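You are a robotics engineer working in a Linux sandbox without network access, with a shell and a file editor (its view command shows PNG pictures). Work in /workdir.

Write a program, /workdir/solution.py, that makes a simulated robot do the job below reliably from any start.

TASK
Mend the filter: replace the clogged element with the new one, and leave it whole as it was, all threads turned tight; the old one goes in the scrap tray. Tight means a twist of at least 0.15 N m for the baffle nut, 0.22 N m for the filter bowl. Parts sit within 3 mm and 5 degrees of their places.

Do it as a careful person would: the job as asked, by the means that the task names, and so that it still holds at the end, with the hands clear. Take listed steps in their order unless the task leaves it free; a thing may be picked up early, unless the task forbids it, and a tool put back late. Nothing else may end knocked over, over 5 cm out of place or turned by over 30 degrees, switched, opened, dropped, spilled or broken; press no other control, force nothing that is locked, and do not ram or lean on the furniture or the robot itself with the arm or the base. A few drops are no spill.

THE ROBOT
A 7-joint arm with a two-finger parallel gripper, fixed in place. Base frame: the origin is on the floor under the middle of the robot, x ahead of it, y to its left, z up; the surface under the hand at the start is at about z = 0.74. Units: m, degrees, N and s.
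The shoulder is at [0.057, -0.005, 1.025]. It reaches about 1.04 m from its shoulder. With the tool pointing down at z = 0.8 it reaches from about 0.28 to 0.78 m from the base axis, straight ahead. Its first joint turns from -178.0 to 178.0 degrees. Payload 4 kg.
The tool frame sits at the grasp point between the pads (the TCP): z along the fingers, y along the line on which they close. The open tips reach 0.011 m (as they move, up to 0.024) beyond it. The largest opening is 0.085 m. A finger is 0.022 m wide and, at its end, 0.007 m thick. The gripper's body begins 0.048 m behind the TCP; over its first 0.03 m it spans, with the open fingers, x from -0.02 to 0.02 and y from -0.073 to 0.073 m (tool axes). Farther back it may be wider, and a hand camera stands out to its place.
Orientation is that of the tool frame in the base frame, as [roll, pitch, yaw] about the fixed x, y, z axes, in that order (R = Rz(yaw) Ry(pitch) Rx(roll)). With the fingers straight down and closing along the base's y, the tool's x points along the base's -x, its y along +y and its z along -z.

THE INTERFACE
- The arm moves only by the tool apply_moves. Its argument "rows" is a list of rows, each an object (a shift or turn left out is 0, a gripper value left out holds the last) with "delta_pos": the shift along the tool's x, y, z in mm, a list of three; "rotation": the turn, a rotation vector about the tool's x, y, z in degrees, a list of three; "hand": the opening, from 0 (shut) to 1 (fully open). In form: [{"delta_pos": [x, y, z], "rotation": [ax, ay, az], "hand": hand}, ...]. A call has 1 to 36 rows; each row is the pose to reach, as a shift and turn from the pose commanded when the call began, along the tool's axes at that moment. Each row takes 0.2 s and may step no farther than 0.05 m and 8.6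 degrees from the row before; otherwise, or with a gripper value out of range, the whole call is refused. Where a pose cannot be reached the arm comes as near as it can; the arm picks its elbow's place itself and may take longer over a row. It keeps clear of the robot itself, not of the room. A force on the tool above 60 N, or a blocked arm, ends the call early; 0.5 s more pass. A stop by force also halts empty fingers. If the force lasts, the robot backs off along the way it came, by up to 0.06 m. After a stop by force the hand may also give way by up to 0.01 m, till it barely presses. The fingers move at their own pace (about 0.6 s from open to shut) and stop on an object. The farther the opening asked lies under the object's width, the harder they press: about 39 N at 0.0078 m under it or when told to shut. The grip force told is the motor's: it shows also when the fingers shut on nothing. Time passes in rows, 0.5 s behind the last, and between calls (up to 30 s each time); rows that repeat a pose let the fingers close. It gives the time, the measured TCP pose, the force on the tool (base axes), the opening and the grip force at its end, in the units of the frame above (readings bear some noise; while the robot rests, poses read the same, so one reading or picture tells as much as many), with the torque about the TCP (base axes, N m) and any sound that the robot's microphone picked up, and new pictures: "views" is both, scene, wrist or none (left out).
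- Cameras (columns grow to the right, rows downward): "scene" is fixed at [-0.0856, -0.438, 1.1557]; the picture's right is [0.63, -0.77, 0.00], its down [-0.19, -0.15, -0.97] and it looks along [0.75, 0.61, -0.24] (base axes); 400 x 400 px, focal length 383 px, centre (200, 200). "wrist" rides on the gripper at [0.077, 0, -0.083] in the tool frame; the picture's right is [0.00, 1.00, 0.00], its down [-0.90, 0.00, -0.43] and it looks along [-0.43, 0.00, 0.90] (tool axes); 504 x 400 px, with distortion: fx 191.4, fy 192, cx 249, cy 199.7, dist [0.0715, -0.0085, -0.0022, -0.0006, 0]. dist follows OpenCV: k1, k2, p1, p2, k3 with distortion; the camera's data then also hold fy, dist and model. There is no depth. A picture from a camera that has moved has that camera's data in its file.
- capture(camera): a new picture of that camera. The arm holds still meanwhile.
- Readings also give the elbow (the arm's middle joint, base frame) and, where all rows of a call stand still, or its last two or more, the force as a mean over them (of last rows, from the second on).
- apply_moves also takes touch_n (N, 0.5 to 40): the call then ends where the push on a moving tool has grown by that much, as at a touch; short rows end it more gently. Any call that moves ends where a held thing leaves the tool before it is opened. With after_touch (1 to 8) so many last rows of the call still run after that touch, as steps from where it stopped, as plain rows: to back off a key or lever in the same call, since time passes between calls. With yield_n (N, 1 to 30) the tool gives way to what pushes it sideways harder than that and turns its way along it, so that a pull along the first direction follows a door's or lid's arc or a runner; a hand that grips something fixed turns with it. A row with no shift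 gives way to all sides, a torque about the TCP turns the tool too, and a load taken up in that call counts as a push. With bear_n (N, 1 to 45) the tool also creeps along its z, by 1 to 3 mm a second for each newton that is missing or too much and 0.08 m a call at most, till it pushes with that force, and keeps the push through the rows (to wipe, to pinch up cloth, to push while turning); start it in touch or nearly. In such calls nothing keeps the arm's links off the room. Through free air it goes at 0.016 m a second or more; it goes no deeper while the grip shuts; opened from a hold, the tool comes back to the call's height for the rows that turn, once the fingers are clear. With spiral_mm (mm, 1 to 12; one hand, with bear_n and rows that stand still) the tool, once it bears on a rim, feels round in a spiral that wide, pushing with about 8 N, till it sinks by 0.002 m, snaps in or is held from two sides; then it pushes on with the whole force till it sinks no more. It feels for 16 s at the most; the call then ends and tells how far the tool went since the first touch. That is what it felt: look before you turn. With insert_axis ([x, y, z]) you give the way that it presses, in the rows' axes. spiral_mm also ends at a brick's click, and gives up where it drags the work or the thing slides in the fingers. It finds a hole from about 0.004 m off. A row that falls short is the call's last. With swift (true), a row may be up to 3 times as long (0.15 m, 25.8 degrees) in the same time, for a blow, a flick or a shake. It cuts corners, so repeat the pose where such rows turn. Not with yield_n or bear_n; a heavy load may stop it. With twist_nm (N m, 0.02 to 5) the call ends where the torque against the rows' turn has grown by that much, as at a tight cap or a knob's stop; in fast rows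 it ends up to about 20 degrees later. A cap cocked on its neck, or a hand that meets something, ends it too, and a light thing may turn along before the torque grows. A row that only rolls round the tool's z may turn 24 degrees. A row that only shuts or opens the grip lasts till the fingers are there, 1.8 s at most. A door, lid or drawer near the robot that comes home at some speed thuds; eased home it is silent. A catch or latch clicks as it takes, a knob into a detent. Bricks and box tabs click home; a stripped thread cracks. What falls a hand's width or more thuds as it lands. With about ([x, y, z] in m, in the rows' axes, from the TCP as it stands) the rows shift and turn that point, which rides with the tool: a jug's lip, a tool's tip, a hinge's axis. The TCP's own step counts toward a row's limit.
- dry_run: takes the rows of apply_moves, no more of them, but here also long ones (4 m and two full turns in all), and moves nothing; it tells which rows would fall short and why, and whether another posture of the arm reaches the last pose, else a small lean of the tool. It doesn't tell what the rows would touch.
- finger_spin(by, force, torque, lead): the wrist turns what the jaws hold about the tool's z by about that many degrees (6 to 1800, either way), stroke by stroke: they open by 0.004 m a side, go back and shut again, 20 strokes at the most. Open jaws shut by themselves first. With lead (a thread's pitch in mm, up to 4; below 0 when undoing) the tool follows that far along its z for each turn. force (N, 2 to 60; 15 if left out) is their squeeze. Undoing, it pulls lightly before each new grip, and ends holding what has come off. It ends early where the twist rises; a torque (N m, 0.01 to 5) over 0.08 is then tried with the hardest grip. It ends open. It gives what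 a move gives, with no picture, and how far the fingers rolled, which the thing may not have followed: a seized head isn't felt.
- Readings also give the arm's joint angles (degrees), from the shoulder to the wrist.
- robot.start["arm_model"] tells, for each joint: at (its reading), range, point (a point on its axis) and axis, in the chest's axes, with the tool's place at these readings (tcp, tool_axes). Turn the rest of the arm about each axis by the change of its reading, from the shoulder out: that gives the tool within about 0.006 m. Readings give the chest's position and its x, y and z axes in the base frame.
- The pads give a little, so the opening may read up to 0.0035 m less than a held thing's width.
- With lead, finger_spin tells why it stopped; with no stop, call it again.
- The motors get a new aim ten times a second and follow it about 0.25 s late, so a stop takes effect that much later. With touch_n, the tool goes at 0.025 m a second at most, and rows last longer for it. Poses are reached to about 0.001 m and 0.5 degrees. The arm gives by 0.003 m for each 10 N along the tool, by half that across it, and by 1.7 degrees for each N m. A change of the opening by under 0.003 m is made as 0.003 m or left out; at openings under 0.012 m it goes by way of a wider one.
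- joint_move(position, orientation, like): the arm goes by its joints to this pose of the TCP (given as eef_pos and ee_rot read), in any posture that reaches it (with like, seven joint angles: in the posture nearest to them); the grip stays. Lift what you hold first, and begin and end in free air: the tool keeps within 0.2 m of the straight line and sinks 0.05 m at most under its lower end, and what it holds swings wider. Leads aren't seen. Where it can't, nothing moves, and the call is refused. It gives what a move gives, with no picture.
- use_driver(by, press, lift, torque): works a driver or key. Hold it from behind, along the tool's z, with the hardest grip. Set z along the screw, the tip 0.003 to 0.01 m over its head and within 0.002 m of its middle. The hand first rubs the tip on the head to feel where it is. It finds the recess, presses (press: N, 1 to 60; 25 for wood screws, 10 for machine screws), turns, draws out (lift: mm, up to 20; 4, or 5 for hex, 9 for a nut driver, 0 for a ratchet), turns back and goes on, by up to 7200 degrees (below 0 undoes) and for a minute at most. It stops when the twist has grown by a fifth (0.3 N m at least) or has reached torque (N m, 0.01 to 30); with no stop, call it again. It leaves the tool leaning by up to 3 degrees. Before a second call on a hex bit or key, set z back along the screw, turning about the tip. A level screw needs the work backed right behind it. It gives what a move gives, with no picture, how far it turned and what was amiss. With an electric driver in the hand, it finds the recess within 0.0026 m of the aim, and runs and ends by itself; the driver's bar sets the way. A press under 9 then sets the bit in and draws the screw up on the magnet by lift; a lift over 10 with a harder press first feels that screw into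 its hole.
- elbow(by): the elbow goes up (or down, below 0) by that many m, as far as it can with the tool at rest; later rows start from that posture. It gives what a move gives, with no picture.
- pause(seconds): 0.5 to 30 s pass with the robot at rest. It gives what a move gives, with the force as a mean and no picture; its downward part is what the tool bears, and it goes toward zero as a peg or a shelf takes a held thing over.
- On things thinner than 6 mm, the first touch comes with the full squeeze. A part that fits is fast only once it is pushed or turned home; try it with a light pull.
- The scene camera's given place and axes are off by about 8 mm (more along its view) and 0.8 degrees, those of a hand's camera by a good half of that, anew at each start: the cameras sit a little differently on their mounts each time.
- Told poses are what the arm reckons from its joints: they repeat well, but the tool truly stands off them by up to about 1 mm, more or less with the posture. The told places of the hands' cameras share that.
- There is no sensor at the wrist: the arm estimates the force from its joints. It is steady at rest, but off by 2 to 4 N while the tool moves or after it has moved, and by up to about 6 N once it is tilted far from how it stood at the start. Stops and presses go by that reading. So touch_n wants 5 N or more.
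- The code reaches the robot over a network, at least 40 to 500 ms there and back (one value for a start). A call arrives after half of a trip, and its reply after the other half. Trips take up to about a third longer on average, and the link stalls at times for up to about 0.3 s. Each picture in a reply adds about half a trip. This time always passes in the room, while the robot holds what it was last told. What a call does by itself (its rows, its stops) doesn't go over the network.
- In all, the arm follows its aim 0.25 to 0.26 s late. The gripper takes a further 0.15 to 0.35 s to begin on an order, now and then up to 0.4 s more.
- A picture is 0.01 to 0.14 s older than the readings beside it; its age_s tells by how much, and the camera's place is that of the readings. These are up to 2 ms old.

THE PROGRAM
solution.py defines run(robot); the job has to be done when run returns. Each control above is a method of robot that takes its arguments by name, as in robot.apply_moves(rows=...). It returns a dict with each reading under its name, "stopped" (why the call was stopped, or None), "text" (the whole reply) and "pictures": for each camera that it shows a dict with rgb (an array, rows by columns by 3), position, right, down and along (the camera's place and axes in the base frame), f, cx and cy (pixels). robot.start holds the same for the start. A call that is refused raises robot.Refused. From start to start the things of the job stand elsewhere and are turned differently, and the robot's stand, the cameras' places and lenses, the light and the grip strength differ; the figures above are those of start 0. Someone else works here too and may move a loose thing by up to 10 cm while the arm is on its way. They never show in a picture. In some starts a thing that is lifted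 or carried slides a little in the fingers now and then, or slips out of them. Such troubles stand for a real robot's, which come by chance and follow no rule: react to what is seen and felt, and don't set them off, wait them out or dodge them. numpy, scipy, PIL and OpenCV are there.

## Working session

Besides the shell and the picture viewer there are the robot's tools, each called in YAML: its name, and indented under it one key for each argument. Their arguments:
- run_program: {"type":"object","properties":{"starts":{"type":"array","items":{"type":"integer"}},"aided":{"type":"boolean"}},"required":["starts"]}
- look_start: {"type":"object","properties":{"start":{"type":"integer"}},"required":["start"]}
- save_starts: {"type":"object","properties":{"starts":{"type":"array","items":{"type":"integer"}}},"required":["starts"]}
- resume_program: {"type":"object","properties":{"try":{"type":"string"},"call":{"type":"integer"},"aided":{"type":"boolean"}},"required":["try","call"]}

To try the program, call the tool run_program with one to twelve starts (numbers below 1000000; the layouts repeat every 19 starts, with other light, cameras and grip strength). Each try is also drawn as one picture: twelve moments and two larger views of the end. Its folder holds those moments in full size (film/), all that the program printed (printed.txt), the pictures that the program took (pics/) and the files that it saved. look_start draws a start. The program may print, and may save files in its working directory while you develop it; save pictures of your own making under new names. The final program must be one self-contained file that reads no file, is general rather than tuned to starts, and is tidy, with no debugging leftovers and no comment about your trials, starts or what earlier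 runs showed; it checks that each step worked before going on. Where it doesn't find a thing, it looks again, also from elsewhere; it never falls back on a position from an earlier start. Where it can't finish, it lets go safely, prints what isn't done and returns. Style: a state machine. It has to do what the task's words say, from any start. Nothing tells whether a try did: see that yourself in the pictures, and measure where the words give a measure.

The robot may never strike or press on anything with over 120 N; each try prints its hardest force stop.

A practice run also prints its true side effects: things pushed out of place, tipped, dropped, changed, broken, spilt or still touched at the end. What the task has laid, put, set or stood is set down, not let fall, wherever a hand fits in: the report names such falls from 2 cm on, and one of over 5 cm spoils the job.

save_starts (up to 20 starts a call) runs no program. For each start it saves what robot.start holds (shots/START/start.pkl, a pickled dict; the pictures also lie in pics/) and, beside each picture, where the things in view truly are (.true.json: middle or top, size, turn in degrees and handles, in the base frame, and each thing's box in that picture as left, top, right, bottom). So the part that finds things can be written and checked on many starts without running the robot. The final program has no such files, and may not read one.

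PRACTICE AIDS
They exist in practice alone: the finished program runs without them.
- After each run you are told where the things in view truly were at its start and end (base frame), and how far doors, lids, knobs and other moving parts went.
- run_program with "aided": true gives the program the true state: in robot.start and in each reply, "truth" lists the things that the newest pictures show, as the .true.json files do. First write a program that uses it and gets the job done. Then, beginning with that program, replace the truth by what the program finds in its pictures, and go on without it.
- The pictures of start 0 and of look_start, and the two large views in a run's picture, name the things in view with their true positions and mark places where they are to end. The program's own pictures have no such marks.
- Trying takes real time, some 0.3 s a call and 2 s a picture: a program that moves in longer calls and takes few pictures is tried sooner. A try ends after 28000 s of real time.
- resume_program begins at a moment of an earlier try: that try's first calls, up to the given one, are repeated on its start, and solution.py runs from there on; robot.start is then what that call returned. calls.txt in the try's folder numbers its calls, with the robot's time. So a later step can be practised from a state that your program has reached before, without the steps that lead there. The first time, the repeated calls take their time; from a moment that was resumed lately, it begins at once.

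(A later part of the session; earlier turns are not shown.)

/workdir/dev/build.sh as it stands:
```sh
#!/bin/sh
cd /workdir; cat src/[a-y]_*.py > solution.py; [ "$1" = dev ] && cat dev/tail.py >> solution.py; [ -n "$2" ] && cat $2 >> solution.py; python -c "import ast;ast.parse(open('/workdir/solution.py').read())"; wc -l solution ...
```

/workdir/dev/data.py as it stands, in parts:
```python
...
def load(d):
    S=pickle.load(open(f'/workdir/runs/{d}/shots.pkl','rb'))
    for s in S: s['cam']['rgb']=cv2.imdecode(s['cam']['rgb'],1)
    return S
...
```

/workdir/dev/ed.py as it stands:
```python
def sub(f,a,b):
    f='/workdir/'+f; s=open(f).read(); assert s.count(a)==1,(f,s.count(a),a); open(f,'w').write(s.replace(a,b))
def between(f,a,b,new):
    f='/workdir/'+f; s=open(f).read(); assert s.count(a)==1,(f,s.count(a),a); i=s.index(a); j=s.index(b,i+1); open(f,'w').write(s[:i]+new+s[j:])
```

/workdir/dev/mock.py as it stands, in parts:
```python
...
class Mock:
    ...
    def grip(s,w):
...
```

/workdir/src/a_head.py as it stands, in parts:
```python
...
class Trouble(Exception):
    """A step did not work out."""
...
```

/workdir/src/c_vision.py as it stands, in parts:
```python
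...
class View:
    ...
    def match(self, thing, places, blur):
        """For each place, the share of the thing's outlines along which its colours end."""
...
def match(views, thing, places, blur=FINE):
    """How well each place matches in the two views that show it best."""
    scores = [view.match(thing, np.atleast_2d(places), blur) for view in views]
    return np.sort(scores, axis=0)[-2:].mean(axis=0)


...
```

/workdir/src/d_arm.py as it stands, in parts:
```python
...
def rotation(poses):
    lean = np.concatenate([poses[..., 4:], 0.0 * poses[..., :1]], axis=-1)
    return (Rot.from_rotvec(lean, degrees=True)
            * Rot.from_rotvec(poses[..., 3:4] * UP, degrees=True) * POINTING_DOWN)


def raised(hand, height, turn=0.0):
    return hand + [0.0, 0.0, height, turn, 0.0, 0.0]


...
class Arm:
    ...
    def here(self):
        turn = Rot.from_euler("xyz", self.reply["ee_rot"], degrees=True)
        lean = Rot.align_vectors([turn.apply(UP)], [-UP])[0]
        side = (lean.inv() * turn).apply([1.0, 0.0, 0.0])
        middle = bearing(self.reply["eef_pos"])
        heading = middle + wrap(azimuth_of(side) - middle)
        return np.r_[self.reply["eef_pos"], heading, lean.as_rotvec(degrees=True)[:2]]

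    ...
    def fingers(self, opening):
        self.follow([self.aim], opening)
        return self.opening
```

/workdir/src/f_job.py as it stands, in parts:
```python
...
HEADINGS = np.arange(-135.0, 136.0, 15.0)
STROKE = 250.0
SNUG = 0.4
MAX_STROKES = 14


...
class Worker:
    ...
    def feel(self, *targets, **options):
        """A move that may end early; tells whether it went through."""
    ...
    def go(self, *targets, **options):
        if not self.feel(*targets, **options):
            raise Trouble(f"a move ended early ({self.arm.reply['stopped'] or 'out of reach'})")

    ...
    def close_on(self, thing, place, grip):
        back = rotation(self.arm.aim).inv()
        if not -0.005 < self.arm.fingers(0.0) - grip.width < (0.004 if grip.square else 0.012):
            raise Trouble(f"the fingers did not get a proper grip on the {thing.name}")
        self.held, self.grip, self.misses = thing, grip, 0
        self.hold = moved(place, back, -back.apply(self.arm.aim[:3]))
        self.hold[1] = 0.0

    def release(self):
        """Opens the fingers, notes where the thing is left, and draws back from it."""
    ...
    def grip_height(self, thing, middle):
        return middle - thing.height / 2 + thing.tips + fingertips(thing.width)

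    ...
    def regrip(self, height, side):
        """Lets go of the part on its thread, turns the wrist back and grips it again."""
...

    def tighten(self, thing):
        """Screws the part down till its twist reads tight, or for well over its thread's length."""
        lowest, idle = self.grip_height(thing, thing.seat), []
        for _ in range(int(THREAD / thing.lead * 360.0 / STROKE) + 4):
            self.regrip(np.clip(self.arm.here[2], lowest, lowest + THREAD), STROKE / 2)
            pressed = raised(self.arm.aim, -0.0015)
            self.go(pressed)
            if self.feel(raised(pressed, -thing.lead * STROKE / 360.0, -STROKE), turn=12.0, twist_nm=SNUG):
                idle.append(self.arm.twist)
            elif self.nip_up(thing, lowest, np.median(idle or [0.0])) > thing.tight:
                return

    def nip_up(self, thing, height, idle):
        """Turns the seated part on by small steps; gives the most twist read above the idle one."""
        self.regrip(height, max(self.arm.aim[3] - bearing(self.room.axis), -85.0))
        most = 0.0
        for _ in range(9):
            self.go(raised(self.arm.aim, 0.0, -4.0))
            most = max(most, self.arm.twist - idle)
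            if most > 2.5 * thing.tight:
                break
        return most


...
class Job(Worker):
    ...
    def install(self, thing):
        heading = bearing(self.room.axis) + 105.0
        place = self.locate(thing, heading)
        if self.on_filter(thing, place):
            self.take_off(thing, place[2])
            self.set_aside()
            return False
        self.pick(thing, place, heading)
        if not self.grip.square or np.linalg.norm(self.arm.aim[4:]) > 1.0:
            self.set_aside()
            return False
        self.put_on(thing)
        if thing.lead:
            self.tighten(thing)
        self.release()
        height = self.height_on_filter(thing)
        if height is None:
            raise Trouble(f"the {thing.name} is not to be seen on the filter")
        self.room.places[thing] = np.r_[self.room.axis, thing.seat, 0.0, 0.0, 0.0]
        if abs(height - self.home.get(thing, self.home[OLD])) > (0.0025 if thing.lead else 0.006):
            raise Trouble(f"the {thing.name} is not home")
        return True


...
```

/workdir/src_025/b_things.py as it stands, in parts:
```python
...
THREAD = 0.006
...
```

```bash
cd /workdir; cat dev/rp.py dev/data.py dev/drop.py dev/ed.py; python - <<'E'
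import pickle,numpy as np
S=pickle.load(open('runs/027_start412/shots.pkl','rb'))
for i,s in enumerate(S):
    if 44<=i<=66:
        t=s['truth']
        print(i,s['n'],s['tag'],{k[:6]:(v['centre'],v.get('tilt'),v.get('turn')) for k,v in t.items() if k.startswith(('scrap','elem','new'))}, {k[:6]:(p[:3]*1000).round().tolist() for k,p in s['places'].items() if k.startswith(('scrap','new'))})
E
```

```text
import pickle,glob,sys
exec(''.join(open(f).read() for f in sorted(glob.glob('/workdir/src/[a-y]_*.py'))))
THINGS={t.name:t for t in (BOWL,NUT,OLD,NEW,TRAY)}
TRUE={BOWL:'filter bowl',NUT:'baffle nut',OLD:'clogged element',NEW:'element',TRAY:'scrap tray'}
class Replay:
    def __init__(s,d):
        s.S=pickle.load(open(f'/workdir/runs/{d}/shots.pkl','rb')); s.w=Worker.__new__(Worker); s.w.room=Room(); s.k=0; s.V={}
        s.k0=next(i for i,x in enumerate(s.S) if 'height_on' in x['tag']); s.mount=s.S[s.k0]['mount']; s.w.room.axis=s.S[s.k0]['axis']
    def view(s,k):
        if k not in s.V:
            x=s.S[k]; c=dict(x['cam']); c['rgb']=cv2.imdecode(c['rgb'],1); s.V[k]=View(c,Rot.from_euler('xyz',x['rot'],degrees=True),s.mount)
        return s.V[k]
    def upto(s,k):
        r=s.w.room
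        while s.k<=k:
            x=s.S[max(s.k,s.k0)]; r.places={THINGS[n]:p for n,p in x['places'].items()}
            if not s.S[s.k]['tag'].startswith(('land','catch','put_on')): r.note(s.view(s.k))
            s.k+=1
        return s.w
import pickle,cv2,numpy as np
def load(d):
    S=pickle.load(open(f'/workdir/runs/{d}/shots.pkl','rb'))
    for s in S: s['cam']['rgb']=cv2.imdecode(s['cam']['rgb'],1)
    return S
def sheet(ims,cols,name='/workdir/dev/s.png',sc=1,labels=None):
    ims=[cv2.resize(np.ascontiguousarray(i[:,:,::-1] if i.ndim==3 else np.dstack([i]*3)).astype(np.uint8),None,fx=sc,fy=sc,interpolation=cv2.INTER_CUBIC if sc>1 else cv2.INTER_AREA) for i in ims]
    if labels:
        for i,l in zip(ims,labels): cv2.putText(i,str(l),(3,14),0,0.5,(0,255,255),1)
    while len(ims)%cols: ims.append(ims[0]*0)
    cv2.imwrite(name,np.vstack([np.hstack(ims[i:i+cols]) for i in range(0,len(ims),cols)]))

# ===== practice only: lets go of carried things so that the recovery can be rehearsed =====
class _Dropper:
    def __init__(s, robot):
        s.robot = robot; s.start = robot.start; s.Refused = robot.Refused; s.count = {}
        s.rng = np.random.default_rng(int(robot.start['pictures']['scene']['rgb'].astype(np.int64).sum()))
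    def __getattr__(s, name): return getattr(s.robot, name)
    def apply_moves(s, rows, **k):
        f = sys._getframe(1); names = []; job = None
        while f:
            names.append(f.f_code.co_name)
            if f.f_code.co_name == 'travel': job = f.f_locals['self']
            f = f.f_back
        far = np.linalg.norm(rows[-1]['delta_pos']) > 60
        if job and job.held and far and len(rows) > 4 and s.count.get(job.held, 0) < 2 and job.grip.square and s.rng.random() < 0.35:
            s.count[job.held] = s.count.get(job.held, 0) + 1
            cut = int(s.rng.integers(1, len(rows) - 2))
            rows = [dict(r) for r in rows[:cut + 3]]; rows[cut]['hand'] = (job.held.width + 0.016) / 0.085
            r = s.robot.apply_moves(rows=rows, **k)
            print('REHEARSED DROP', job.held.name, 'at', r['eef_pos'], 'axis', job.room.axis.round(3))
            r = dict(s.robot.apply_moves(rows=[{'hand': job.held.width / 0.085}])); r['stopped'] = 'the held thing left the tool'
            return r
        return s.robot.apply_moves(rows=rows, **k)
_run2 = run
def run(robot):
    _run2(_Dropper(robot))
def sub(f,a,b):
    f='/workdir/'+f; s=open(f).read(); assert s.count(a)==1,(f,s.count(a),a); open(f,'w').write(s.replace(a,b))
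def between(f,a,b,new):
    f='/workdir/'+f; s=open(f).read(); assert s.count(a)==1,(f,s.count(a),a); i=s.index(a); j=s.index(b,i+1); open(f,'w').write(s[:i]+new+s[j:])
44 263 look<look_at<locate {'elemen': ([0.851, 0.001, 0.765], 0, None), 'scrap ': ([0.657, 0.056, 0.757], 0, None)} {'new el': [851.0, 2.0, 765.0], 'scrap ': [657.0, 57.0, 758.0]}
45 266 look<look_at<locate {'elemen': ([0.851, 0.001, 0.765], 0, None), 'scrap ': ([0.657, 0.056, 0.757], 0, None)} {'new el': [851.0, 2.0, 765.0], 'scrap ': [656.0, 55.0, 758.0]}
46 270 look<pick<install {'elemen': ([0.851, 0.001, 0.765], 0, None), 'scrap ': ([0.657, 0.056, 0.757], 0, None)} {'new el': [852.0, 2.0, 765.0], 'scrap ': [656.0, 55.0, 758.0]}
47 277 land<set_aside<install {'elemen': ([0.683, 0.187, 0.793], 0, None), 'scrap ': ([0.657, 0.056, 0.757], 0, None)} {'new el': [849.0, 4.0, 765.0], 'scrap ': [656.0, 55.0, 758.0]}
48 283 look<look_at<locate {'elemen': ([0.683, 0.187, 0.765], 0, None), 'scrap ': ([0.657, 0.056, 0.757], 0, None)} {'new el': [681.0, 190.0, 765.0], 'scrap ': [656.0, 55.0, 758.0]}
49 286 look<pick<install {'elemen': ([0.683, 0.187, 0.765], 0, None), 'scrap ': ([0.657, 0.056, 0.757], 0, None)} {'new el': [683.0, 189.0, 765.0], 'scrap ': [656.0, 55.0, 758.0]}
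50 297 look<look_at<locate {'elemen': ([0.686, 0.044, 0.759], 90, None), 'scrap ': ([0.657, 0.056, 0.757], 0, None)} {'new el': [671.0, -100.0, 765.0], 'scrap ': [656.0, 55.0, 758.0]}
51 299 look<look_at<locate {'elemen': ([0.686, 0.044, 0.759], 90, None), 'scrap ': ([0.657, 0.056, 0.757], 0, None)} {'scrap ': [656.0, 55.0, 758.0]}
52 301 look<look_at<locate {'elemen': ([0.686, 0.044, 0.759], 90, None), 'scrap ': ([0.657, 0.056, 0.757], 0, None)} {'scrap ': [656.0, 55.0, 758.0]}
53 304 look<pick<install {'elemen': ([0.686, 0.044, 0.759], 90, None), 'scrap ': ([0.657, 0.056, 0.757], 0, None)} {'scrap ': [656.0, 55.0, 758.0], 'new el': [684.0, 44.0, 762.0]}
54 312 look<look_at<locate {'elemen': ([0.686, 0.044, 0.759], 90, None), 'scrap ': ([0.657, 0.056, 0.757], 0, None)} {'scrap ': [656.0, 55.0, 758.0], 'new el': [683.0, 43.0, 762.0]}
55 314 look<look_at<locate {'elemen': ([0.686, 0.044, 0.759], 90, None), 'scrap ': ([0.657, 0.056, 0.757], 0, None)} {'scrap ': [656.0, 55.0, 758.0]}
56 318 look<pick<install {'elemen': ([0.686, 0.044, 0.759], 90, None), 'scrap ': ([0.657, 0.056, 0.757], 0, None)} {'scrap ': [656.0, 55.0, 758.0], 'new el': [688.0, 47.0, 758.0]}
57 325 land<set_aside<install {'elemen': ([0.68, 0.189, 0.781], 90, None), 'scrap ': ([0.643, 0.183, 0.78], 0, None)} {'scrap ': [656.0, 55.0, 758.0], 'new el': [689.0, 49.0, 758.0]}
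58 333 look<look_at<locate {'elemen': ([0.677, 0.189, 0.759], 90, None), 'scrap ': ([0.643, 0.183, 0.757], 0, None)} {'scrap ': [656.0, 55.0, 758.0], 'new el': [680.0, 190.0, 760.0]}
59 335 look<look_at<locate {'elemen': ([0.677, 0.189, 0.759], 90, None), 'scrap ': ([0.643, 0.183, 0.757], 0, None)} {'scrap ': [656.0, 55.0, 758.0]}
60 338 look<pick<install {'elemen': ([0.677, 0.189, 0.759], 90, None), 'scrap ': ([0.643, 0.183, 0.757], 0, None)} {'scrap ': [656.0, 55.0, 758.0], 'new el': [675.0, 184.0, 754.0]}
61 344 look<look_at<locate {'elemen': ([0.677, 0.189, 0.759], 90, None), 'scrap ': ([0.643, 0.183, 0.757], 0, None)} {'scrap ': [656.0, 55.0, 758.0], 'new el': [675.0, 184.0, 754.0]}
62 346 look<look_at<locate {'elemen': ([0.677, 0.189, 0.759], 90, None), 'scrap ': ([0.643, 0.183, 0.757], 0, None)} {'scrap ': [656.0, 55.0, 758.0]}
63 352 look<pick<install {'elemen': ([0.677, 0.189, 0.759], 90, None), 'scrap ': ([0.643, 0.183, 0.757], 0, None)} {'scrap ': [656.0, 55.0, 758.0], 'new el': [677.0, 189.0, 754.0]}
64 356 look<pick<install {'elemen': ([0.677, 0.189, 0.759], 90, None), 'scrap ': ([0.643, 0.183, 0.757], 0, None)} {'scrap ': [656.0, 55.0, 758.0], 'new el': [681.0, 198.0, 754.0]}
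65 364 look<look_at<locate {'elemen': ([0.693, 0.196, 0.759], 90, None), 'scrap ': ([0.663, 0.187, 0.757], 0, None)} {'scrap ': [656.0, 55.0, 758.0], 'new el': [681.0, 198.0, 754.0]}
66 366 look<look_at<locate {'elemen': ([0.693, 0.196, 0.759], 90, None), 'scrap ': ([0.663, 0.187, 0.757], 0, None)} {'scrap ': [656.0, 55.0, 758.0]}
```

```bash
cd /workdir/dev; python - <<'E'
from ed import *
F='src/f_job.py'
between(F,'    def tighten(self, thing):','    def nip_up','''    def tighten(self, thing):
        """Screws the part down, and tells whether its twist has read tight.

        The twist reads roughly, so short of a firm reading the strokes go on for well over the
        thread's length; the fingers slip before the thread takes harm.
        """
        lowest, idle, most = self.grip_height(thing, thing.seat), [], 0.0
        for _ in range(int(THREAD / thing.lead * 360.0 / STROKE) + 4):
            self.regrip(np.clip(self.arm.here[2], lowest, lowest + THREAD), STROKE / 2)
            pressed = raised(self.arm.aim, -0.0015)
            self.go(pressed)
            if self.feel(raised(pressed, -thing.lead * STROKE / 360.0, -STROKE), turn=12.0, twist_nm=SNUG):
                idle.append(self.arm.twist)
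            else:
                most = max(most, self.nip_up(thing, lowest, np.median(idle or [0.0])))
            if most > FIRM * thing.tight:
                break
        return most > thing.tight

''')
sub(F,'if most > 2.5 * thing.tight:','if most > FIRM * thing.tight:')
sub(F,'''STROKE = 250.0
SNUG = 0.4
MAX_STROKES = 14
''','''STROKE = 250.0      # the wrist's turn between two grips
MAX_STROKES = 14
SNUG = 0.4          # the rise in twist that ends a stroke
FIRM = 2.5          # from this multiple of the tight twist on, a reading is beyond doubt
''')
sub(F,'''        if thing.lead:
            self.tighten(thing)
        self.release()
        height''','''        fast = not thing.lead or self.tighten(thing)
        self.release()
        if not fast:
            raise Trouble(f"the {thing.name} does not come tight")
        height''')
sub(F,'''        back = rotation(self.arm.aim).inv()
        if not -0.005 < self.arm.fingers(0.0) - grip.width < (0.004 if grip.square else 0.012):
''','''        """Shuts the fingers, which have to stop at the thing's width: on it and on nothing else."""
        back = rotation(self.arm.aim).inv()
        widest = grip.width if grip.square or grip.slant is None else 2 * thing.radius
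        if not grip.width - 0.005 < self.arm.fingers(0.0) < widest + 0.002:
''')
E
cd /workdir; python - <<'E'
import re,glob,collections
# openings read at close_on, by run
H=collections.Counter()
for f in glob.glob('runs/02[2-7]*/log.txt'):
    for l in open(f):
        m=re.match(r'\d+ \d+ fingers<close_on<(\S+) .* op(\S+) ',l)
        if m: H[(m[1],round(float(m[2])*2000)/2)]+=1
for k in sorted(H): print(k,H[k])
E
```

```text
('grip_on_filter', 27.0) 1
('grip_on_filter', 27.5) 15
('grip_on_filter', 28.0) 31
('grip_on_filter', 29.0) 11
('grip_on_filter', 29.5) 30
('grip_on_filter', 30.0) 22
('grip_on_filter', 53.0) 21
('grip_on_filter', 53.5) 27
('grip_on_filter', 54.0) 13
('pick', 0.0) 1
('pick', 20.0) 1
('pick', 26.5) 1
('pick', 27.0) 13
('pick', 27.5) 28
('pick', 28.0) 24
('pick', 28.5) 1
('pick', 29.0) 38
('pick', 29.5) 21
('pick', 30.0) 19
('pick', 30.5) 1
('pick', 33.0) 1
('pick', 36.5) 4
('pick', 53.0) 23
('pick', 53.5) 38
('pick', 54.0) 23
('pick', 64.0) 1
('regrip', 26.5) 9
('regrip', 27.0) 143
('regrip', 27.5) 351
('regrip', 28.0) 291
('regrip', 52.5) 1
('regrip', 53.0) 99
('regrip', 53.5) 179
('regrip', 54.0) 153
```

```bash
cd /workdir/dev; python - <<'E'
from ed import *
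sub('src/f_job.py','widest + 0.002:','widest + 0.0025:')
E
cd /workdir; grep -l "op0.033" runs/02[2-7]*/log.txt | head; grep -h "close_on<pick.*op0.03[23]" runs/02[2-7]*/log.txt | cut -c1-200; dev/build.sh dev; cat dev/mock.py | head -120
```

```text
207 450 fingers<close_on<pick [653.8, -24.2, 770.2, 46.5, -18.3, 17.1] F[-1.8, -1.7, 4.0] Tz-0.05 op0.0328 g38.0 j[-12, 42, 27, 89, 33] 
1264 solution.py
"""Crude kinematic stand-in for the robot, to exercise the program's branches offline."""
import sys,time,pickle,io,contextlib
exec(open('/workdir/solution.py').read())
LAY=[((.618,-.148),(.545,.258),(.583,.096,-171),(.805,-.097,-100)),((.618,-.098),(.7,-.088),(.619,.077,120),(.935,.103,-101)),((.518,-.048),(.544,.245),(.624,.152,98),(.82,.021,-93)),
((.668,-.148),(.851,.001),(.656,.054,-129),(.995,.077,-92)),((.718,-.098),(.759,.17),(.806,.024,-142),(1.04,.039,-87)),((.568,-.198),(.595,.14),(.549,-.025,37),(.789,0,-94)),((.668,-.198),(.701,.108),(.751,-.076,-168),(.977,-.028,-84)),((.668,-.098),(.748,.246),(.771,.04,-130),(1.019,.011,-86))]
COL=dict(brass=(190,160,85),black=(48,50,56),pale=(200,200,205),brown=(85,65,50),red=(150,50,50),solid=(130,150,148))
class Mock:
    class Refused(Exception): pass
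    def __init__(s,seed,slip):
        s.rng=np.random.default_rng(seed); F,E,T,s.leaf=LAY[seed%len(LAY)]; s.F=np.array(F); s.slip=slip
        s.P={t:np.r_[F,t.seat,0,0,0] for t in (BOWL,NUT,OLD)}; s.P[NEW]=NEW.resting(E,TABLE); s.P[TRAY]=TRAY.resting(T,TABLE,0,T[2])
        s.cmd=None; s.on={BOWL:0.0,NUT:0.0}; s.p=np.array([.45,.1,1.12]); s.R=Rot.from_euler('xyz',[180,0,180],degrees=True); s.op=.085; s.held=None; s.t=0; s.hits=[]; s.pics=0; s.drops=0
        s.mount=np.r_[s.rng.normal(size=3)*.003,s.rng.normal(size=3)*.004]; s.start=s.reply()
    def reply(s,stopped=None,text=''):
        return dict(stopped=stopped,text='\n'*7+text+(stopped or ''),time=s.t,eef_pos=s.p.round(4).tolist(),ee_rot=s.R.as_euler('xyz',degrees=True).round(2).tolist(),ft_force=[0,0,0],wrist_torque=[0,0,0.6 if s.held in s.on and s.on[s.held]<=0 else 0],opening=s.op,finger_force=0,**{'joint angles':[0]*7})
    def joint_move(s,position,orientation,like=None): s.p=np.array(position,float); s.R=Rot.from_euler('xyz',orientation,degrees=True); return s.reply()
    def elbow(s,by): return s.reply()
    def pause(s,seconds): return s.reply()
    def floor(s,t,p):
        if apart(p,s.F)<0.004: return t.seat-t.height/2+(0.006 if t.lead else 0)
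        r=Room(); r.places={TRAY:s.P[TRAY]}; return TRAY_FLOOR if r.in_tray(p) else TABLE
    def grip(s,w):
        if s.held and w>s.op+0.003:
            t=s.held; s.held=None; p=s.P[t]
            if t not in s.on:
                a=axis_of(p); tl=tilt_of(p); rest=min([*t.rests,180] if t.two_ended else t.rests,key=lambda r:abs(r-tl)); low=t.at(p)[:,2].min()-s.floor(t,p)
                if low>0.01: s.hits.append(f'let fall {t.name} {low:.3f}')
                s.P[t]=t.resting(p,s.floor(t,p),rest,np.degrees(np.arctan2(a[1],a[0])))
                if t.lead and apart(p,s.F)<0.004: s.on[t]=0.006
        if not s.held:
            if w<s.op:
                for t in (BOWL,NUT,NEW,OLD):
                    q=s.R.inv().apply(s.P[t][:3]+np.linspace(-.5,.5,30)[:,None]*t.height*axis_of(s.P[t])-s.p)
                    c=s.R.inv().apply(s.P[t][:3]-s.p)
                    if abs(s.R.inv().apply(axis_of(s.P[t]))[1])>0.9:
                        if w<t.height<s.op and abs(c[0])<.012 and abs(c[1])<(s.op-t.height)/2+.002 and -.01<c[2]<.025:
                            s.held=t; s.rel=moved(s.P[t],s.R.inv(),-s.R.inv().apply(s.p)); s.rel[1]=0; s.op=t.height; print('   (end grip)'); return
                    elif w<t.width<s.op+0.002 and ((abs(q[:,0])<.011)&(abs(q[:,1])<(s.op-t.width)/2+.002)&(q[:,2]<.022)&(q[:,2]>-.015)).any():
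                        s.held=t; s.rel=moved(s.P[t],s.R.inv(),-s.R.inv().apply(s.p)); s.rel[1]=0; s.op=t.width; return
            s.op=w
    def apply_moves(s,rows,touch_n=None,twist_nm=None,**k):
        assert 1<=len(rows)<=36
        p0,R0=(s.p if s.cmd is None else s.cmd).copy(),s.R; s.cmd=None; lp,lR=np.zeros(3),Rot.identity(); s.t+=0.7
        for r in rows:
            d=np.array(r['delta_pos'])/1000; Q=Rot.from_rotvec(r['rotation'],degrees=True); v=(lR.inv()*Q).as_rotvec(degrees=True)
            if np.linalg.norm(d-lp)>0.05 or np.linalg.norm(v)>(24 if np.linalg.norm(v[:2])<0.01 and np.linalg.norm(d-lp)<0.001 else 8.6): raise s.Refused(f'step {d-lp} {v}')
            lp,lR=d,Q
        for r in rows:
            s.t+=0.2; s.cmd=None
            if 'hand' in r: s.grip(r['hand']*.085)
            p=p0+R0.apply(np.array(r['delta_pos'])/1000); R=R0*Rot.from_rotvec(r['rotation'],degrees=True); t=s.held
            if np.linalg.norm(p-HAND*R.apply(UP)-SHOULDER)>0.733: return s.reply(None,'out of reach')
            if t in s.on:
                s.on[t]+=(R*s.R.inv()).as_rotvec(degrees=True)[2]/360*t.lead
                if s.on[t]<0:
                    s.on[t]=0
                    if twist_nm: return s.reply('the torque grew')
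                if s.on[t]>0.006: del s.on[t]; s.R=R; s.p=p; s.P[t]=moved(s.rel,R,p); continue
                s.P[t][2]=t.seat+s.on[t]; s.R=R; s.p=np.r_[p[:2],s.P[t][2]+s.rel[2]]; s.cmd=p; continue
            if t:
                q=moved(s.rel,R,p); gap=t.at(q)[:,2].min()-s.floor(t,q)
                if gap<-0.0005 and p[2]<s.p[2]:
                    p[2]-=gap; s.p,s.R=p,R; s.P[t]=moved(s.rel,R,p)
                    if t.lead and apart(q,s.F)<0.004: s.on[t]=0.00599
                    if not touch_n: s.hits.append('unguarded contact')
                    return s.reply('the force changed')
                s.P[t]=q
                if apart(p,s.p)>0.005 and s.rng.random()<s.slip:
                    s.held=None; s.op=0.0; s.drops+=1
                    while True:
                        xy=q[:2]+s.rng.normal(size=2)*0.06
                        r=Room(); r.places={k:v for k,v in s.P.items() if k is not t}; r.axis=s.F
                        n=t.resting(xy,TABLE,s.rng.choice(t.rests),s.rng.uniform(0,360))
                        if r.tops(t.at(n),0.002).max()<=TABLE and s.F[0]-.12<xy[0]<s.leaf[0]-.15 and xy[1]<0.28: break
                    s.P[t]=n; s.p,s.R=p,R; print('   (mock drop',t.name,n[:2].round(3),round(tilt_of(n)),')'); return s.reply('the held thing left the tool')
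            s.p,s.R=p,R
            r=Room(); r.axis=s.F; r.places={k:v for k,v in s.P.items() if k is not t and apart(v,p)>0.035}
            pts=R.apply(hand_points(s.op,s.op))+p
            if t and apart(s.P[t],s.F)>0.006: pts=np.vstack([pts,t.at(s.P[t])+UP*0.002])
            dep=(r.tops(pts,-0.002)-pts[:,2]).max()
            if dep>0.001: s.hits.append(f'hit {dep:.3f} at {p.round(3)}')
        return s.reply()
    def capture(s,camera):
        s.pics+=1; r=s.reply(); A=s.R.apply([[0,1,0],[-.9025,0,-.4308],[-.4308,0,.9025]])
        cam=dict(position=s.p+s.R.apply([.077,0,-.083]),right=A[0],down=A[1],along=A[2],f=191.4,fy=192.,cx=249.,cy=199.7,dist=np.array([.0715,-.0085,-.0022,-.0006,0]),rgb=np.full((400,504,3),(115,150,143),np.uint8))
        r={'pictures':{'wrist':cam},'text':'','stopped':None}; v=View(cam,s.R,s.mount); S=3
        if not hasattr(Mock,'rays'):
            px=np.stack(np.meshgrid(np.arange(504.),np.arange(400.)),-1).reshape(-1,2); b=(px-v.centre)/v.focal; f=b.copy()
            for _ in range(12): f+=.85*(b-v.distort(f))
            Mock.rays=np.c_[f,np.ones(len(f))]
        d=Mock.rays@v.axes; g=v.eye+d*((TABLE-v.eye[2])/np.minimum(d[:,2:],-1e-3)); c,sn=np.cos(np.radians(s.leaf[2])),np.sin(np.radians(s.leaf[2]))
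        im=np.where(((g[:,0]>s.F[0]-.16)&(g[:,0]<1.15)&(g[:,1]<.36)&(g[:,1]>-.75))[:,None],(115,150,143),(115,118,145)); u=g[:,:2]-s.leaf[:2]
        im[(abs(u@[c,sn])<.21)&(u@[-sn,c]>-.095)&(u[:,0]<.6)]=(215,215,220)
        im=cv2.resize(im.reshape(400,504,3).astype(np.uint8),None,fx=S,fy=S,interpolation=cv2.INTER_NEAREST)
        def poly(P,col):
            if ((P-v.eye)@v.axes[2]).min()>0.02: cv2.fillConvexPoly(im,cv2.convexHull(((v.project(P)*S+1)*8).astype(np.int32)),col,cv2.LINE_8,3)
        poly(boxed(0,(.746,.04,.05))+[*s.F,0],(140,142,150)); poly(boxed(0,(.746,.035,.035),(.792,.035,.035))+[*s.F,0],(70,105,150)); poly(TRAY.at(s.P[TRAY]),COL['red'])
        items=[]
        for t in (OLD,NEW,NUT,BOWL):
            for col,pts in (t.outlines if t is not BOWL else [t.outlines[0],('black',turned(.107,(0,.029),(.022,.029))),t.outlines[3]]):
                P=Rot.from_rotvec(s.P[t][3:]).apply(pts)+s.P[t][:3]
                if t is BOWL or apart(s.P[t],s.P[BOWL])>0.01 or s.P[BOWL][2]>0.89: items.append((-np.linalg.norm(P.mean(0)-v.eye),P,COL[col]))
        for _,P,col in sorted(items,key=lambda x:x[0]): poly(P,col)
        for sd in (-1,1): poly(s.R.apply([[x,sd*(s.op/2+y),z] for x in(-.011,.011) for y,z in((0,fingertips(s.op)),(.007,fingertips(s.op)),(0,-.04),(.03,-.04))])+s.p,(40,42,45))
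        cam['rgb']=cv2.resize(im,(504,400),interpolation=cv2.INTER_AREA); return r
if __name__=='__main__':
    import os; os.makedirs('/tmp/m'+sys.argv[2],exist_ok=True); os.chdir('/tmp/m'+sys.argv[2])
    for seed in map(int,sys.argv[2:]):
        m=Mock(seed,float(sys.argv[1])); t0=time.time(); run(m); r=Room(); r.places=m.P
        ok=m.on=={BOWL:0,NUT:0} and apart(m.P[NEW],m.F)<.003 and r.in_tray(m.P[OLD])
        print(f'== {seed} ok={ok} t={m.t:.0f} pics={m.pics} drops={m.drops} cpu={time.time()-t0:.0f}',len(m.hits),m.hits[:3],'' if ok else ({t.name:v for t,v in m.on.items()},{t.name:p[:3].round(3).tolist() for t,p in m.P.items()},m.F))
```

```bash
cd /workdir/dev; timeout 500 python mock.py 0 0 3 2>&1 | tail -6; head -5 /workdir/runs/027_start412/calls.txt | cut -c1-300
```

```text
[260] The filter is mended.
== 0 ok=True t=486 pics=34 drops=0 cpu=7 0 [] 
[273] The filter is mended.
== 3 ok=True t=517 pics=37 drops=0 cpu=7 0 [] 
1 12.4 s joint_move
2 13.6 s apply_moves
3 13.9 s capture
4 17.5 s apply_moves
5 17.8 s capture
```

run_program:
  starts: [500,501,502,503,504,505,506,507,508,509,510,511]

```text
start 500: the program ran to its end; ended at 607 s after 278 calls; force stops 0; side effects: none; picture: runs/028_start500/film.png
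truly, at the start (base frame, m): element middle [0.701, 0.245, 0.765], turned 147.0 degrees; filter bowl middle [0.668, -0.048, 0.846], turned -90.0 degrees; scrap tray top [0.631, 0.106, 0.744], turned -2.0 degrees
truly, at the end (base frame, m): filter bowl middle [0.668, -0.048, 0.846], turned 93.0 degrees; clogged element middle [0.632, 0.107, 0.769], turned -124.0 degrees; scrap tray top [0.631, 0.106, 0.744], turned -2.0 degrees; scrap tray middle [0.631, 0.106, 0.757], turned -2.0 degrees; air filter leaflet middle [0.937, 0.12, 0.873], turned -82.0 degrees
[278] The filter is mended.

start 501: the program ran to its end; ended at 709 s after 264 calls; force stops 0; side effects: none; picture: runs/028_start501/film.png
truly, at the start (base frame, m): element middle [0.51, 0.101, 0.765], turned -120.0 degrees; filter bowl middle [0.568, -0.198, 0.846], turned -90.0 degrees; scrap tray top [0.635, -0.076, 0.744], turned 36.0 degrees; scrap tray middle [0.635, -0.076, 0.757], turned 36.0 degrees
truly, at the end (base frame, m): filter bowl middle [0.568, -0.198, 0.846], turned 94.0 degrees; clogged element middle [0.636, -0.076, 0.769], turned 59.0 degrees; scrap tray top [0.635, -0.076, 0.744], turned 36.0 degrees; scrap tray middle [0.635, -0.076, 0.757], turned 36.0 degrees; air filter leaflet middle [0.857, -0.076, 0.873], turned -96.0 degrees
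[264] The filter is mended.

start 502: the program ran to its end; ended at 722 s after 279 calls; force stops 0; side effects: none; picture: runs/028_start502/film.png
truly, at the start (base frame, m): element middle [0.617, 0.138, 0.765], turned -123.0 degrees; filter bowl middle [0.668, -0.098, 0.846], turned -90.0 degrees; scrap tray top [0.712, 0.308, 0.744], turned 94.0 degrees
truly, at the end (base frame, m): filter bowl middle [0.668, -0.098, 0.846], turned 92.0 degrees; clogged element middle [0.713, 0.293, 0.769], turned -71.0 degrees; air filter leaflet middle [0.897, -0.014, 0.873], turned -100.0 degrees
[279] The filter is mended.

start 503: the program ran to its end; ended at 608 s after 282 calls; force stops 0; side effects: none; picture: runs/028_start503/film.png
truly, at the start (base frame, m): element middle [0.639, 0.212, 0.765], turned -179.0 degrees; filter bowl middle [0.618, -0.148, 0.846], turned -90.0 degrees; scrap tray top [0.58, 0.038, 0.744], turned -48.0 degrees
truly, at the end (base frame, m): filter bowl middle [0.618, -0.148, 0.846], turned 101.0 degrees; clogged element middle [0.578, 0.038, 0.769], turned -86.0 degrees; scrap tray top [0.58, 0.038, 0.744], turned -49.0 degrees; scrap tray middle [0.58, 0.038, 0.757], turned -49.0 degrees; air filter leaflet middle [0.887, -0.1, 0.873], turned -109.0 degrees
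[282] The filter is mended.

start 504: the program ran to its end; ended at 614 s after 265 calls; force stops 0; side effects: none; picture: runs/028_start504/film.png
truly, at the start (base frame, m): element middle [0.713, 0.122, 0.765], turned 21.0 degrees; filter bowl middle [0.668, 0.002, 0.846], turned -90.0 degrees; scrap tray top [0.632, 0.259, 0.744], turned -51.0 degrees
truly, at the end (base frame, m): filter bowl middle [0.668, 0.002, 0.846], turned 94.0 degrees; clogged element middle [0.632, 0.26, 0.769], turned -81.0 degrees; scrap tray middle [0.632, 0.259, 0.757], turned -51.0 degrees; air filter leaflet middle [0.944, 0.177, 0.873], turned -98.0 degrees
[265] The filter is mended.

start 505: the program ran to its end; ended at 673 s after 278 calls; force stops 0; side effects: none; picture: runs/028_start505/film.png
truly, at the start (base frame, m): element middle [0.746, 0.077, 0.765], turned 40.0 degrees; filter bowl middle [0.718, -0.048, 0.846], turned -90.0 degrees; scrap tray top [0.68, 0.236, 0.744], turned 124.0 degrees
truly, at the end (base frame, m): filter bowl middle [0.718, -0.048, 0.846], turned 96.0 degrees; clogged element middle [0.681, 0.237, 0.769], turned -80.0 degrees; scrap tray top [0.68, 0.236, 0.744], turned 125.0 degrees; air filter leaflet middle [0.998, 0.044, 0.873], turned -84.0 degrees; scrap tray middle [0.68, 0.236, 0.757], turned 125.0 degrees
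[278] The filter is mended.

start 506: the program ran to its end; ended at 612 s after 276 calls; force stops 0; side effects: none; picture: runs/028_start506/film.png
truly, at the start (base frame, m): element middle [0.595, 0.14, 0.765], turned 150.0 degrees; filter bowl middle [0.568, -0.198, 0.846], turned -90.0 degrees; scrap tray top [0.549, -0.025, 0.744], turned 37.0 degrees; scrap tray middle [0.549, -0.025, 0.757], turned 37.0 degrees
truly, at the end (base frame, m): filter bowl middle [0.568, -0.198, 0.846], turned 97.0 degrees; clogged element middle [0.55, -0.024, 0.769], turned -86.0 degrees; scrap tray top [0.549, -0.025, 0.744], turned 37.0 degrees; scrap tray middle [0.549, -0.025, 0.757], turned 37.0 degrees; air filter leaflet middle [0.789, 0.0, 0.873], turned -94.0 degrees
[276] The filter is mended.

start 507: the program ran to its end; ended at 650 s after 294 calls; force stops 0; side effects: none; picture: runs/028_start507/film.png
truly, at the start (base frame, m): element middle [0.851, 0.001, 0.765], turned 14.0 degrees; filter bowl middle [0.668, -0.148, 0.846], turned -90.0 degrees; scrap tray top [0.656, 0.054, 0.744], turned -129.0 degrees
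truly, at the end (base frame, m): filter bowl middle [0.668, -0.148, 0.846], turned 91.0 degrees; clogged element middle [0.657, 0.055, 0.769], turned -86.0 degrees; scrap tray top [0.656, 0.054, 0.744], turned -129.0 degrees; scrap tray middle [0.656, 0.054, 0.757], turned -129.0 degrees; air filter leaflet middle [0.995, 0.077, 0.873], turned -92.0 degrees
[294] The filter is mended.

start 508: the program ran to its end; ended at 618 s after 279 calls; force stops 0; side effects: none; picture: runs/028_start508/film.png
truly, at the start (base frame, m): element middle [0.653, 0.239, 0.765], turned -173.0 degrees; filter bowl middle [0.568, -0.048, 0.846], turned -90.0 degrees; scrap tray top [0.643, 0.118, 0.744], turned -102.0 degrees
truly, at the end (base frame, m): filter bowl middle [0.568, -0.048, 0.846], turned 96.0 degrees; clogged element middle [0.643, 0.121, 0.769], turned -88.0 degrees; scrap tray top [0.643, 0.118, 0.744], turned -102.0 degrees; scrap tray middle [0.643, 0.118, 0.757], turned -102.0 degrees; air filter leaflet middle [0.85, 0.012, 0.873], turned -95.0 degrees
[279] The filter is mended.

start 509: the program ran to its end; ended at 680 s after 286 calls; force stops 0; side effects: none; picture: runs/028_start509/film.png
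truly, at the start (base frame, m): element middle [0.675, 0.18, 0.765], turned -54.0 degrees; filter bowl middle [0.618, -0.098, 0.846], turned -90.0 degrees; scrap tray top [0.579, 0.054, 0.744], turned -120.0 degrees
truly, at the end (base frame, m): filter bowl middle [0.618, -0.098, 0.846], turned 34.0 degrees; clogged element middle [0.58, 0.055, 0.769], turned -89.0 degrees; scrap tray top [0.579, 0.054, 0.744], turned -120.0 degrees; scrap tray middle [0.579, 0.054, 0.757], turned -120.0 degrees; air filter leaflet middle [0.922, -0.002, 0.873], turned -102.0 degrees
[49] take the bowl off: the filter bowl slipped out of the fingers
[286] The filter is mended.

start 510: the program ran to its end; ended at 735 s after 310 calls; force stops 0; side effects: none; picture: runs/028_start510/film.png
truly, at the start (base frame, m): element middle [0.701, 0.108, 0.765], turned 0.0 degrees; filter bowl middle [0.668, -0.198, 0.846], turned -90.0 degrees; scrap tray top [0.751, -0.076, 0.744], turned -168.0 degrees
truly, at the end (base frame, m): filter bowl middle [0.668, -0.198, 0.846], turned 96.0 degrees; clogged element middle [0.753, -0.076, 0.769], turned -108.0 degrees; scrap tray top [0.751, -0.076, 0.744], turned -168.0 degrees; scrap tray middle [0.751, -0.076, 0.757], turned -168.0 degrees; air filter leaflet middle [0.977, -0.028, 0.873], turned -84.0 degrees
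[166] tighten the nut: the baffle nut slipped out of the fingers
[180] tighten the nut: the baffle nut slipped out of the fingers
[310] The filter is mended.

start 511: the program ran to its end; ended at 619 s after 282 calls; force stops 0; side effects: none; picture: runs/028_start511/film.png
truly, at the start (base frame, m): element middle [0.748, 0.246, 0.765], turned 82.0 degrees; filter bowl middle [0.668, -0.098, 0.846], turned -90.0 degrees; scrap tray top [0.771, 0.04, 0.744], turned -130.0 degrees
truly, at the end (base frame, m): filter bowl middle [0.668, -0.098, 0.846], turned 92.0 degrees; clogged element middle [0.771, 0.039, 0.769], turned -93.0 degrees; scrap tray top [0.771, 0.04, 0.744], turned -130.0 degrees; scrap tray middle [0.771, 0.04, 0.757], turned -130.0 degrees; air filter leaflet middle [1.019, 0.011, 0.873], turned -86.0 degrees
[282] The filter is mended.
```

```bash
cd /workdir; python dev/sum.py 028; grep -n -B6 -A3 ">>> .*slipped" runs/028_start509/log.txt runs/028_start510/log.txt | cut -c1-260
```

```text
start500 g41 L836 L836 L836 L770 L790 P853 P854 P853 P854 P842 P877 [2194 z871] idle-0.11 0.32 P869 [1082 z862] idle-0.05 0.36 0.24 0.31 0.86 []
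start501 g25 L811 L770 L795 P842 P878 [2196 z872] idle0.05 0.44 P868 [1076 z863] idle0.13 0.57 0.72 []
start502 g45 L811 L770 L794 P842 P877 [2188 z870] idle0.20 0.47 0.77 P869 [1071 z864] idle0.38 0.47 0.60 0.59 0.35 0.72 1.16 []
start503 g39 L813 L769 L794 P853 P842 P880 [2304 z879] idle0.05 0.35 0.35 0.53 P869 P869 [1071 z864] idle0.11 0.43 0.39 0.77 []
start504 g34 L811 L770 L794 P842 P877 [2196 z874] idle0.03 0.26 0.46 P869 [1074 z864] idle0.07 0.52 0.99 []
start505 g43 L811 L770 L794 P853 P854 P842 P882 P881 P881 P882 P882 P882 P882 [2204 z871] idle0.01 0.43 0.22 0.18 0.07 0.25 0.45 P872 P872 P868 [1082 z862] idle0.19 0.46 0.40 1.05 []
start506 g40 L810 L770 L794 P842 P877 [2203 z874] idle0.21 0.71 P868 [1078 z864] idle0.25 0.67 0.97 []
start507 g34 L811 L770 L794 L791 P842 P877 [2174 z870] idle0.03 0.32 0.40 P869 [1088 z862] idle-0.02 0.98 []
start508 g44 L810 L769 L794 P842 P877 [2172 z871] idle0.00 0.24 0.06 0.38 P868 [1083 z863] idle0.00 0.26 0.57 []
start509 g30 L809 L770 L794 P842 P876 [2206 z872] idle-0.12 0.51 P868 [1082 z865] idle-0.16 0.74 []
start510 g40 L810 L770 L794 P842 P878 [2176 z873] idle0.07 0.35 P868 P868 [1084 z864] idle-0.17 0.19 0.28 0.41 0.23 0.77 []
start511 g42 L810 L770 L793 L791 P842 P877 [2180 z871] idle0.04 0.39 P868 [1091 z862] idle-0.07 0.88 []
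runs/028_start509/log.txt-44-44 104 regrip<take_off<remove [619.4, -98.5, 867.6, -134.9, -0.1, -0.2] F[-0.3, -1.1, 0.8] Tz-0.06 op0.068 g0.0 j[66, 77, -52, 78, -90] 
runs/028_start509/log.txt-45-45 106 fingers<close_on<regrip [618.5, -98.0, 867.8, -135.2, 0.1, -0.1] F[-2.7, 0.6, 0.1] Tz-0.07 op0.054 g29.7 j[66, 76, -52, 78, -90] 
runs/028_start509/log.txt-46-46 111 take_off<remove [619.0, -98.8, 873.3, 114.8, 0.0, -0.0] F[0.6, -0.7, -3.1] Tz-0.01 op0.054 g30.0 j[-60, 73, 49, 76, 93] 
runs/028_start509/log.txt-47-47 113 take_off<remove [619.3, -99.5, 893.9, 114.7, 0.0, -0.0] F[-0.3, -0.2, -3.8] Tz-0.15 op0.054 g29.7 j[-60, 71, 47, 78, 94] 
runs/028_start509/log.txt-48-48 115 travel<land<set_aside [618.7, -98.6, 968.3, 114.7, 0.0, -0.0] F[-0.4, 0.0, -1.2] Tz-0.07 op0.054 g30.0 j[-62, 64, 43, 86, 98] 
runs/028_start509/log.txt-49-49 119 travel<land<set_aside [620.0, -229.5, 845.7, 112.6, 0.1, 0.1] F[0.0, -0.2, 0.0] Tz-0.14 op0.0433 g0.1 j[-57, 64, 50, 77, 106] ['stopped in row 21: the held thing left the tool; the commanded pose is now the measured one']
runs/028_start509/log.txt:50:>>> take the bowl off: the filter bowl slipped out of the fingers
runs/028_start509/log.txt-51-50 121 fingers<let_go [620.3, -229.7, 845.5, 112.6, 0.1, 0.2] F[0.2, 0.2, -0.1] Tz-0.14 op0.0659 g0.0 j[-57, 64, 50, 77, 106] 
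runs/028_start509/log.txt-52-51 123 let_go [620.4, -229.1, 936.0, 112.6, 0.1, 0.1] F[0.3, -1.2, 0.8] Tz-0.06 op0.0659 g0.0 j[-59, 57, 46, 87, 110] 
runs/028_start509/log.txt-53-52 124 fingers<let_go [620.4, -229.3, 935.9, 112.6, 0.1, 0.2] F[0.2, -1.4, 0.8] Tz-0.07 op0.0848 g0.1 j[-59, 56, 46, 87, 110] 
--
runs/028_start510/log.txt-161-161 393 look<pick<install [621.2, -310.5, 797.6, 106.1, 0.1, 0.1] SHOT29 {}
runs/028_start510/log.txt-162-162 396 fingers<pick<install [621.3, -310.2, 797.8, 106.1, 0.1, 0.1] F[-1.3, -1.5, 1.7] Tz-0.09 op0.0512 g0.2 j[-50, 56, 47, 74, 112] 
runs/028_start510/log.txt-163-163 397 pick<install [621.4, -310.4, 794.4, 106.1, 0.1, 0.1] F[-1.9, -2.4, 2.5] Tz-0.14 op0.0512 g0.1 j[-50, 56, 47, 74, 112] 
runs/028_start510/log.txt-164-164 399 pick<install [621.8, -310.0, 769.3, 106.1, 0.1, 0.1] F[-1.3, -2.7, 1.1] Tz-0.12 op0.0512 g0.0 j[-50, 57, 49, 72, 110] 
runs/028_start510/log.txt-165-165 401 fingers<close_on<pick [621.9, -309.9, 769.6, 106.1, 0.1, 0.1] F[-1.1, -2.7, 1.0] Tz-0.12 op0.028 g39.7 j[-50, 57, 49, 72, 110] 
runs/028_start510/log.txt-166-166 402 travel<put_on<install [621.5, -310.1, 799.7, 106.1, 0.1, 0.1] F[-1.3, -1.9, 1.9] Tz-0.2 op0.0 g32.3 j[-50, 56, 48, 74, 111] ['stopped in row 3: the held thing left the tool; the commanded pose is now the measured one']
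runs/028_start510/log.txt:167:>>> tighten the nut: the baffle nut slipped out of the fingers
runs/028_start510/log.txt-168-167 404 fingers<let_go [621.5, -310.1, 799.5, 106.1, 0.1, 0.1] F[-1.3, -2.1, 1.7] Tz-0.21 op0.022 g0.1 j[-50, 56, 48, 74, 111] 
runs/028_start510/log.txt-169-168 405 let_go [622.0, -309.5, 889.9, 106.1, 0.1, 0.1] F[-1.7, -2.7, 1.7] Tz-0.03 op0.022 g0.1 j[-51, 50, 44, 84, 115] 
runs/028_start510/log.txt-170-169 407 fingers<let_go [621.9, -309.6, 889.5, 106.1, 0.1, 0.1] F[-2.0, -3.1, 1.6] Tz-0.04 op0.0848 g0.0 j[-51, 50, 44, 84, 115] 
--
runs/028_start510/log.txt-176-175 414 fingers<pick<install [620.7, -311.1, 798.1, 106.0, -0.1, 0.3] F[-2.4, -0.6, 1.1] Tz0.03 op0.0519 g0.0 j[-49, 56, 47, 74, 112] 
runs/028_start510/log.txt-177-176 415 pick<install [621.0, -311.5, 794.4, 105.9, -0.1, 0.3] F[-0.7, -2.1, 1.8] Tz0.03 op0.0519 g0.0 j[-49, 56, 47, 74, 112] 
runs/028_start510/log.txt-178-177 417 pick<install [620.3, -310.9, 769.1, 106.0, -0.1, 0.3] F[-1.2, -1.6, 2.5] Tz0.03 op0.0519 g0.1 j[-48, 57, 48, 71, 111] 
runs/028_start510/log.txt-179-178 419 fingers<close_on<pick [619.8, -311.2, 769.4, 106.0, 0.2, 0.1] F[-1.2, -1.6, 2.1] Tz-0.11 op0.0276 g40.6 j[-48, 57, 48, 71, 111] 
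runs/028_start510/log.txt-180-179 420 travel<put_on<install [620.8, -311.5, 792.5, 106.0, 0.2, -0.0] F[-2.1, -1.6, 1.2] Tz-0.18 op0.0276 g40.0 j[-50, 56, 48, 73, 111] 
runs/028_start510/log.txt-181-180 423 travel<put_on<install [646.1, -251.0, 884.0, 106.4, 0.1, -0.1] F[-2.5, -1.9, 1.2] Tz-0.18 op0.0 g28.5 j[-51, 52, 43, 82, 109] ['stopped in row 10: the held thing left the tool; the commanded pose is now the measured one']
runs/028_start510/log.txt:182:>>> tighten the nut: the baffle nut slipped out of the fingers
runs/028_start510/log.txt-183-181 424 fingers<let_go [646.1, -250.8, 883.9, 106.4, 0.1, -0.1] F[-2.3, -1.9, 1.0] Tz-0.18 op0.022 g0.0 j[-51, 52, 43, 82, 109] 
runs/028_start510/log.txt-184-182 426 let_go [646.2, -250.7, 960.3, 106.4, 0.1, -0.1] F[-1.7, -2.3, 1.5] Tz0.03 op0.022 g0.1 j[-51, 43, 41, 92, 112] 
runs/028_start510/log.txt-185-183 428 fingers<let_go [646.0, -251.0, 960.0, 106.4, 0.1, -0.1] F[-1.9, -2.2, 1.6] Tz0.02 op0.0848 g0.2 j[-51, 43, 41, 92, 112] 
```

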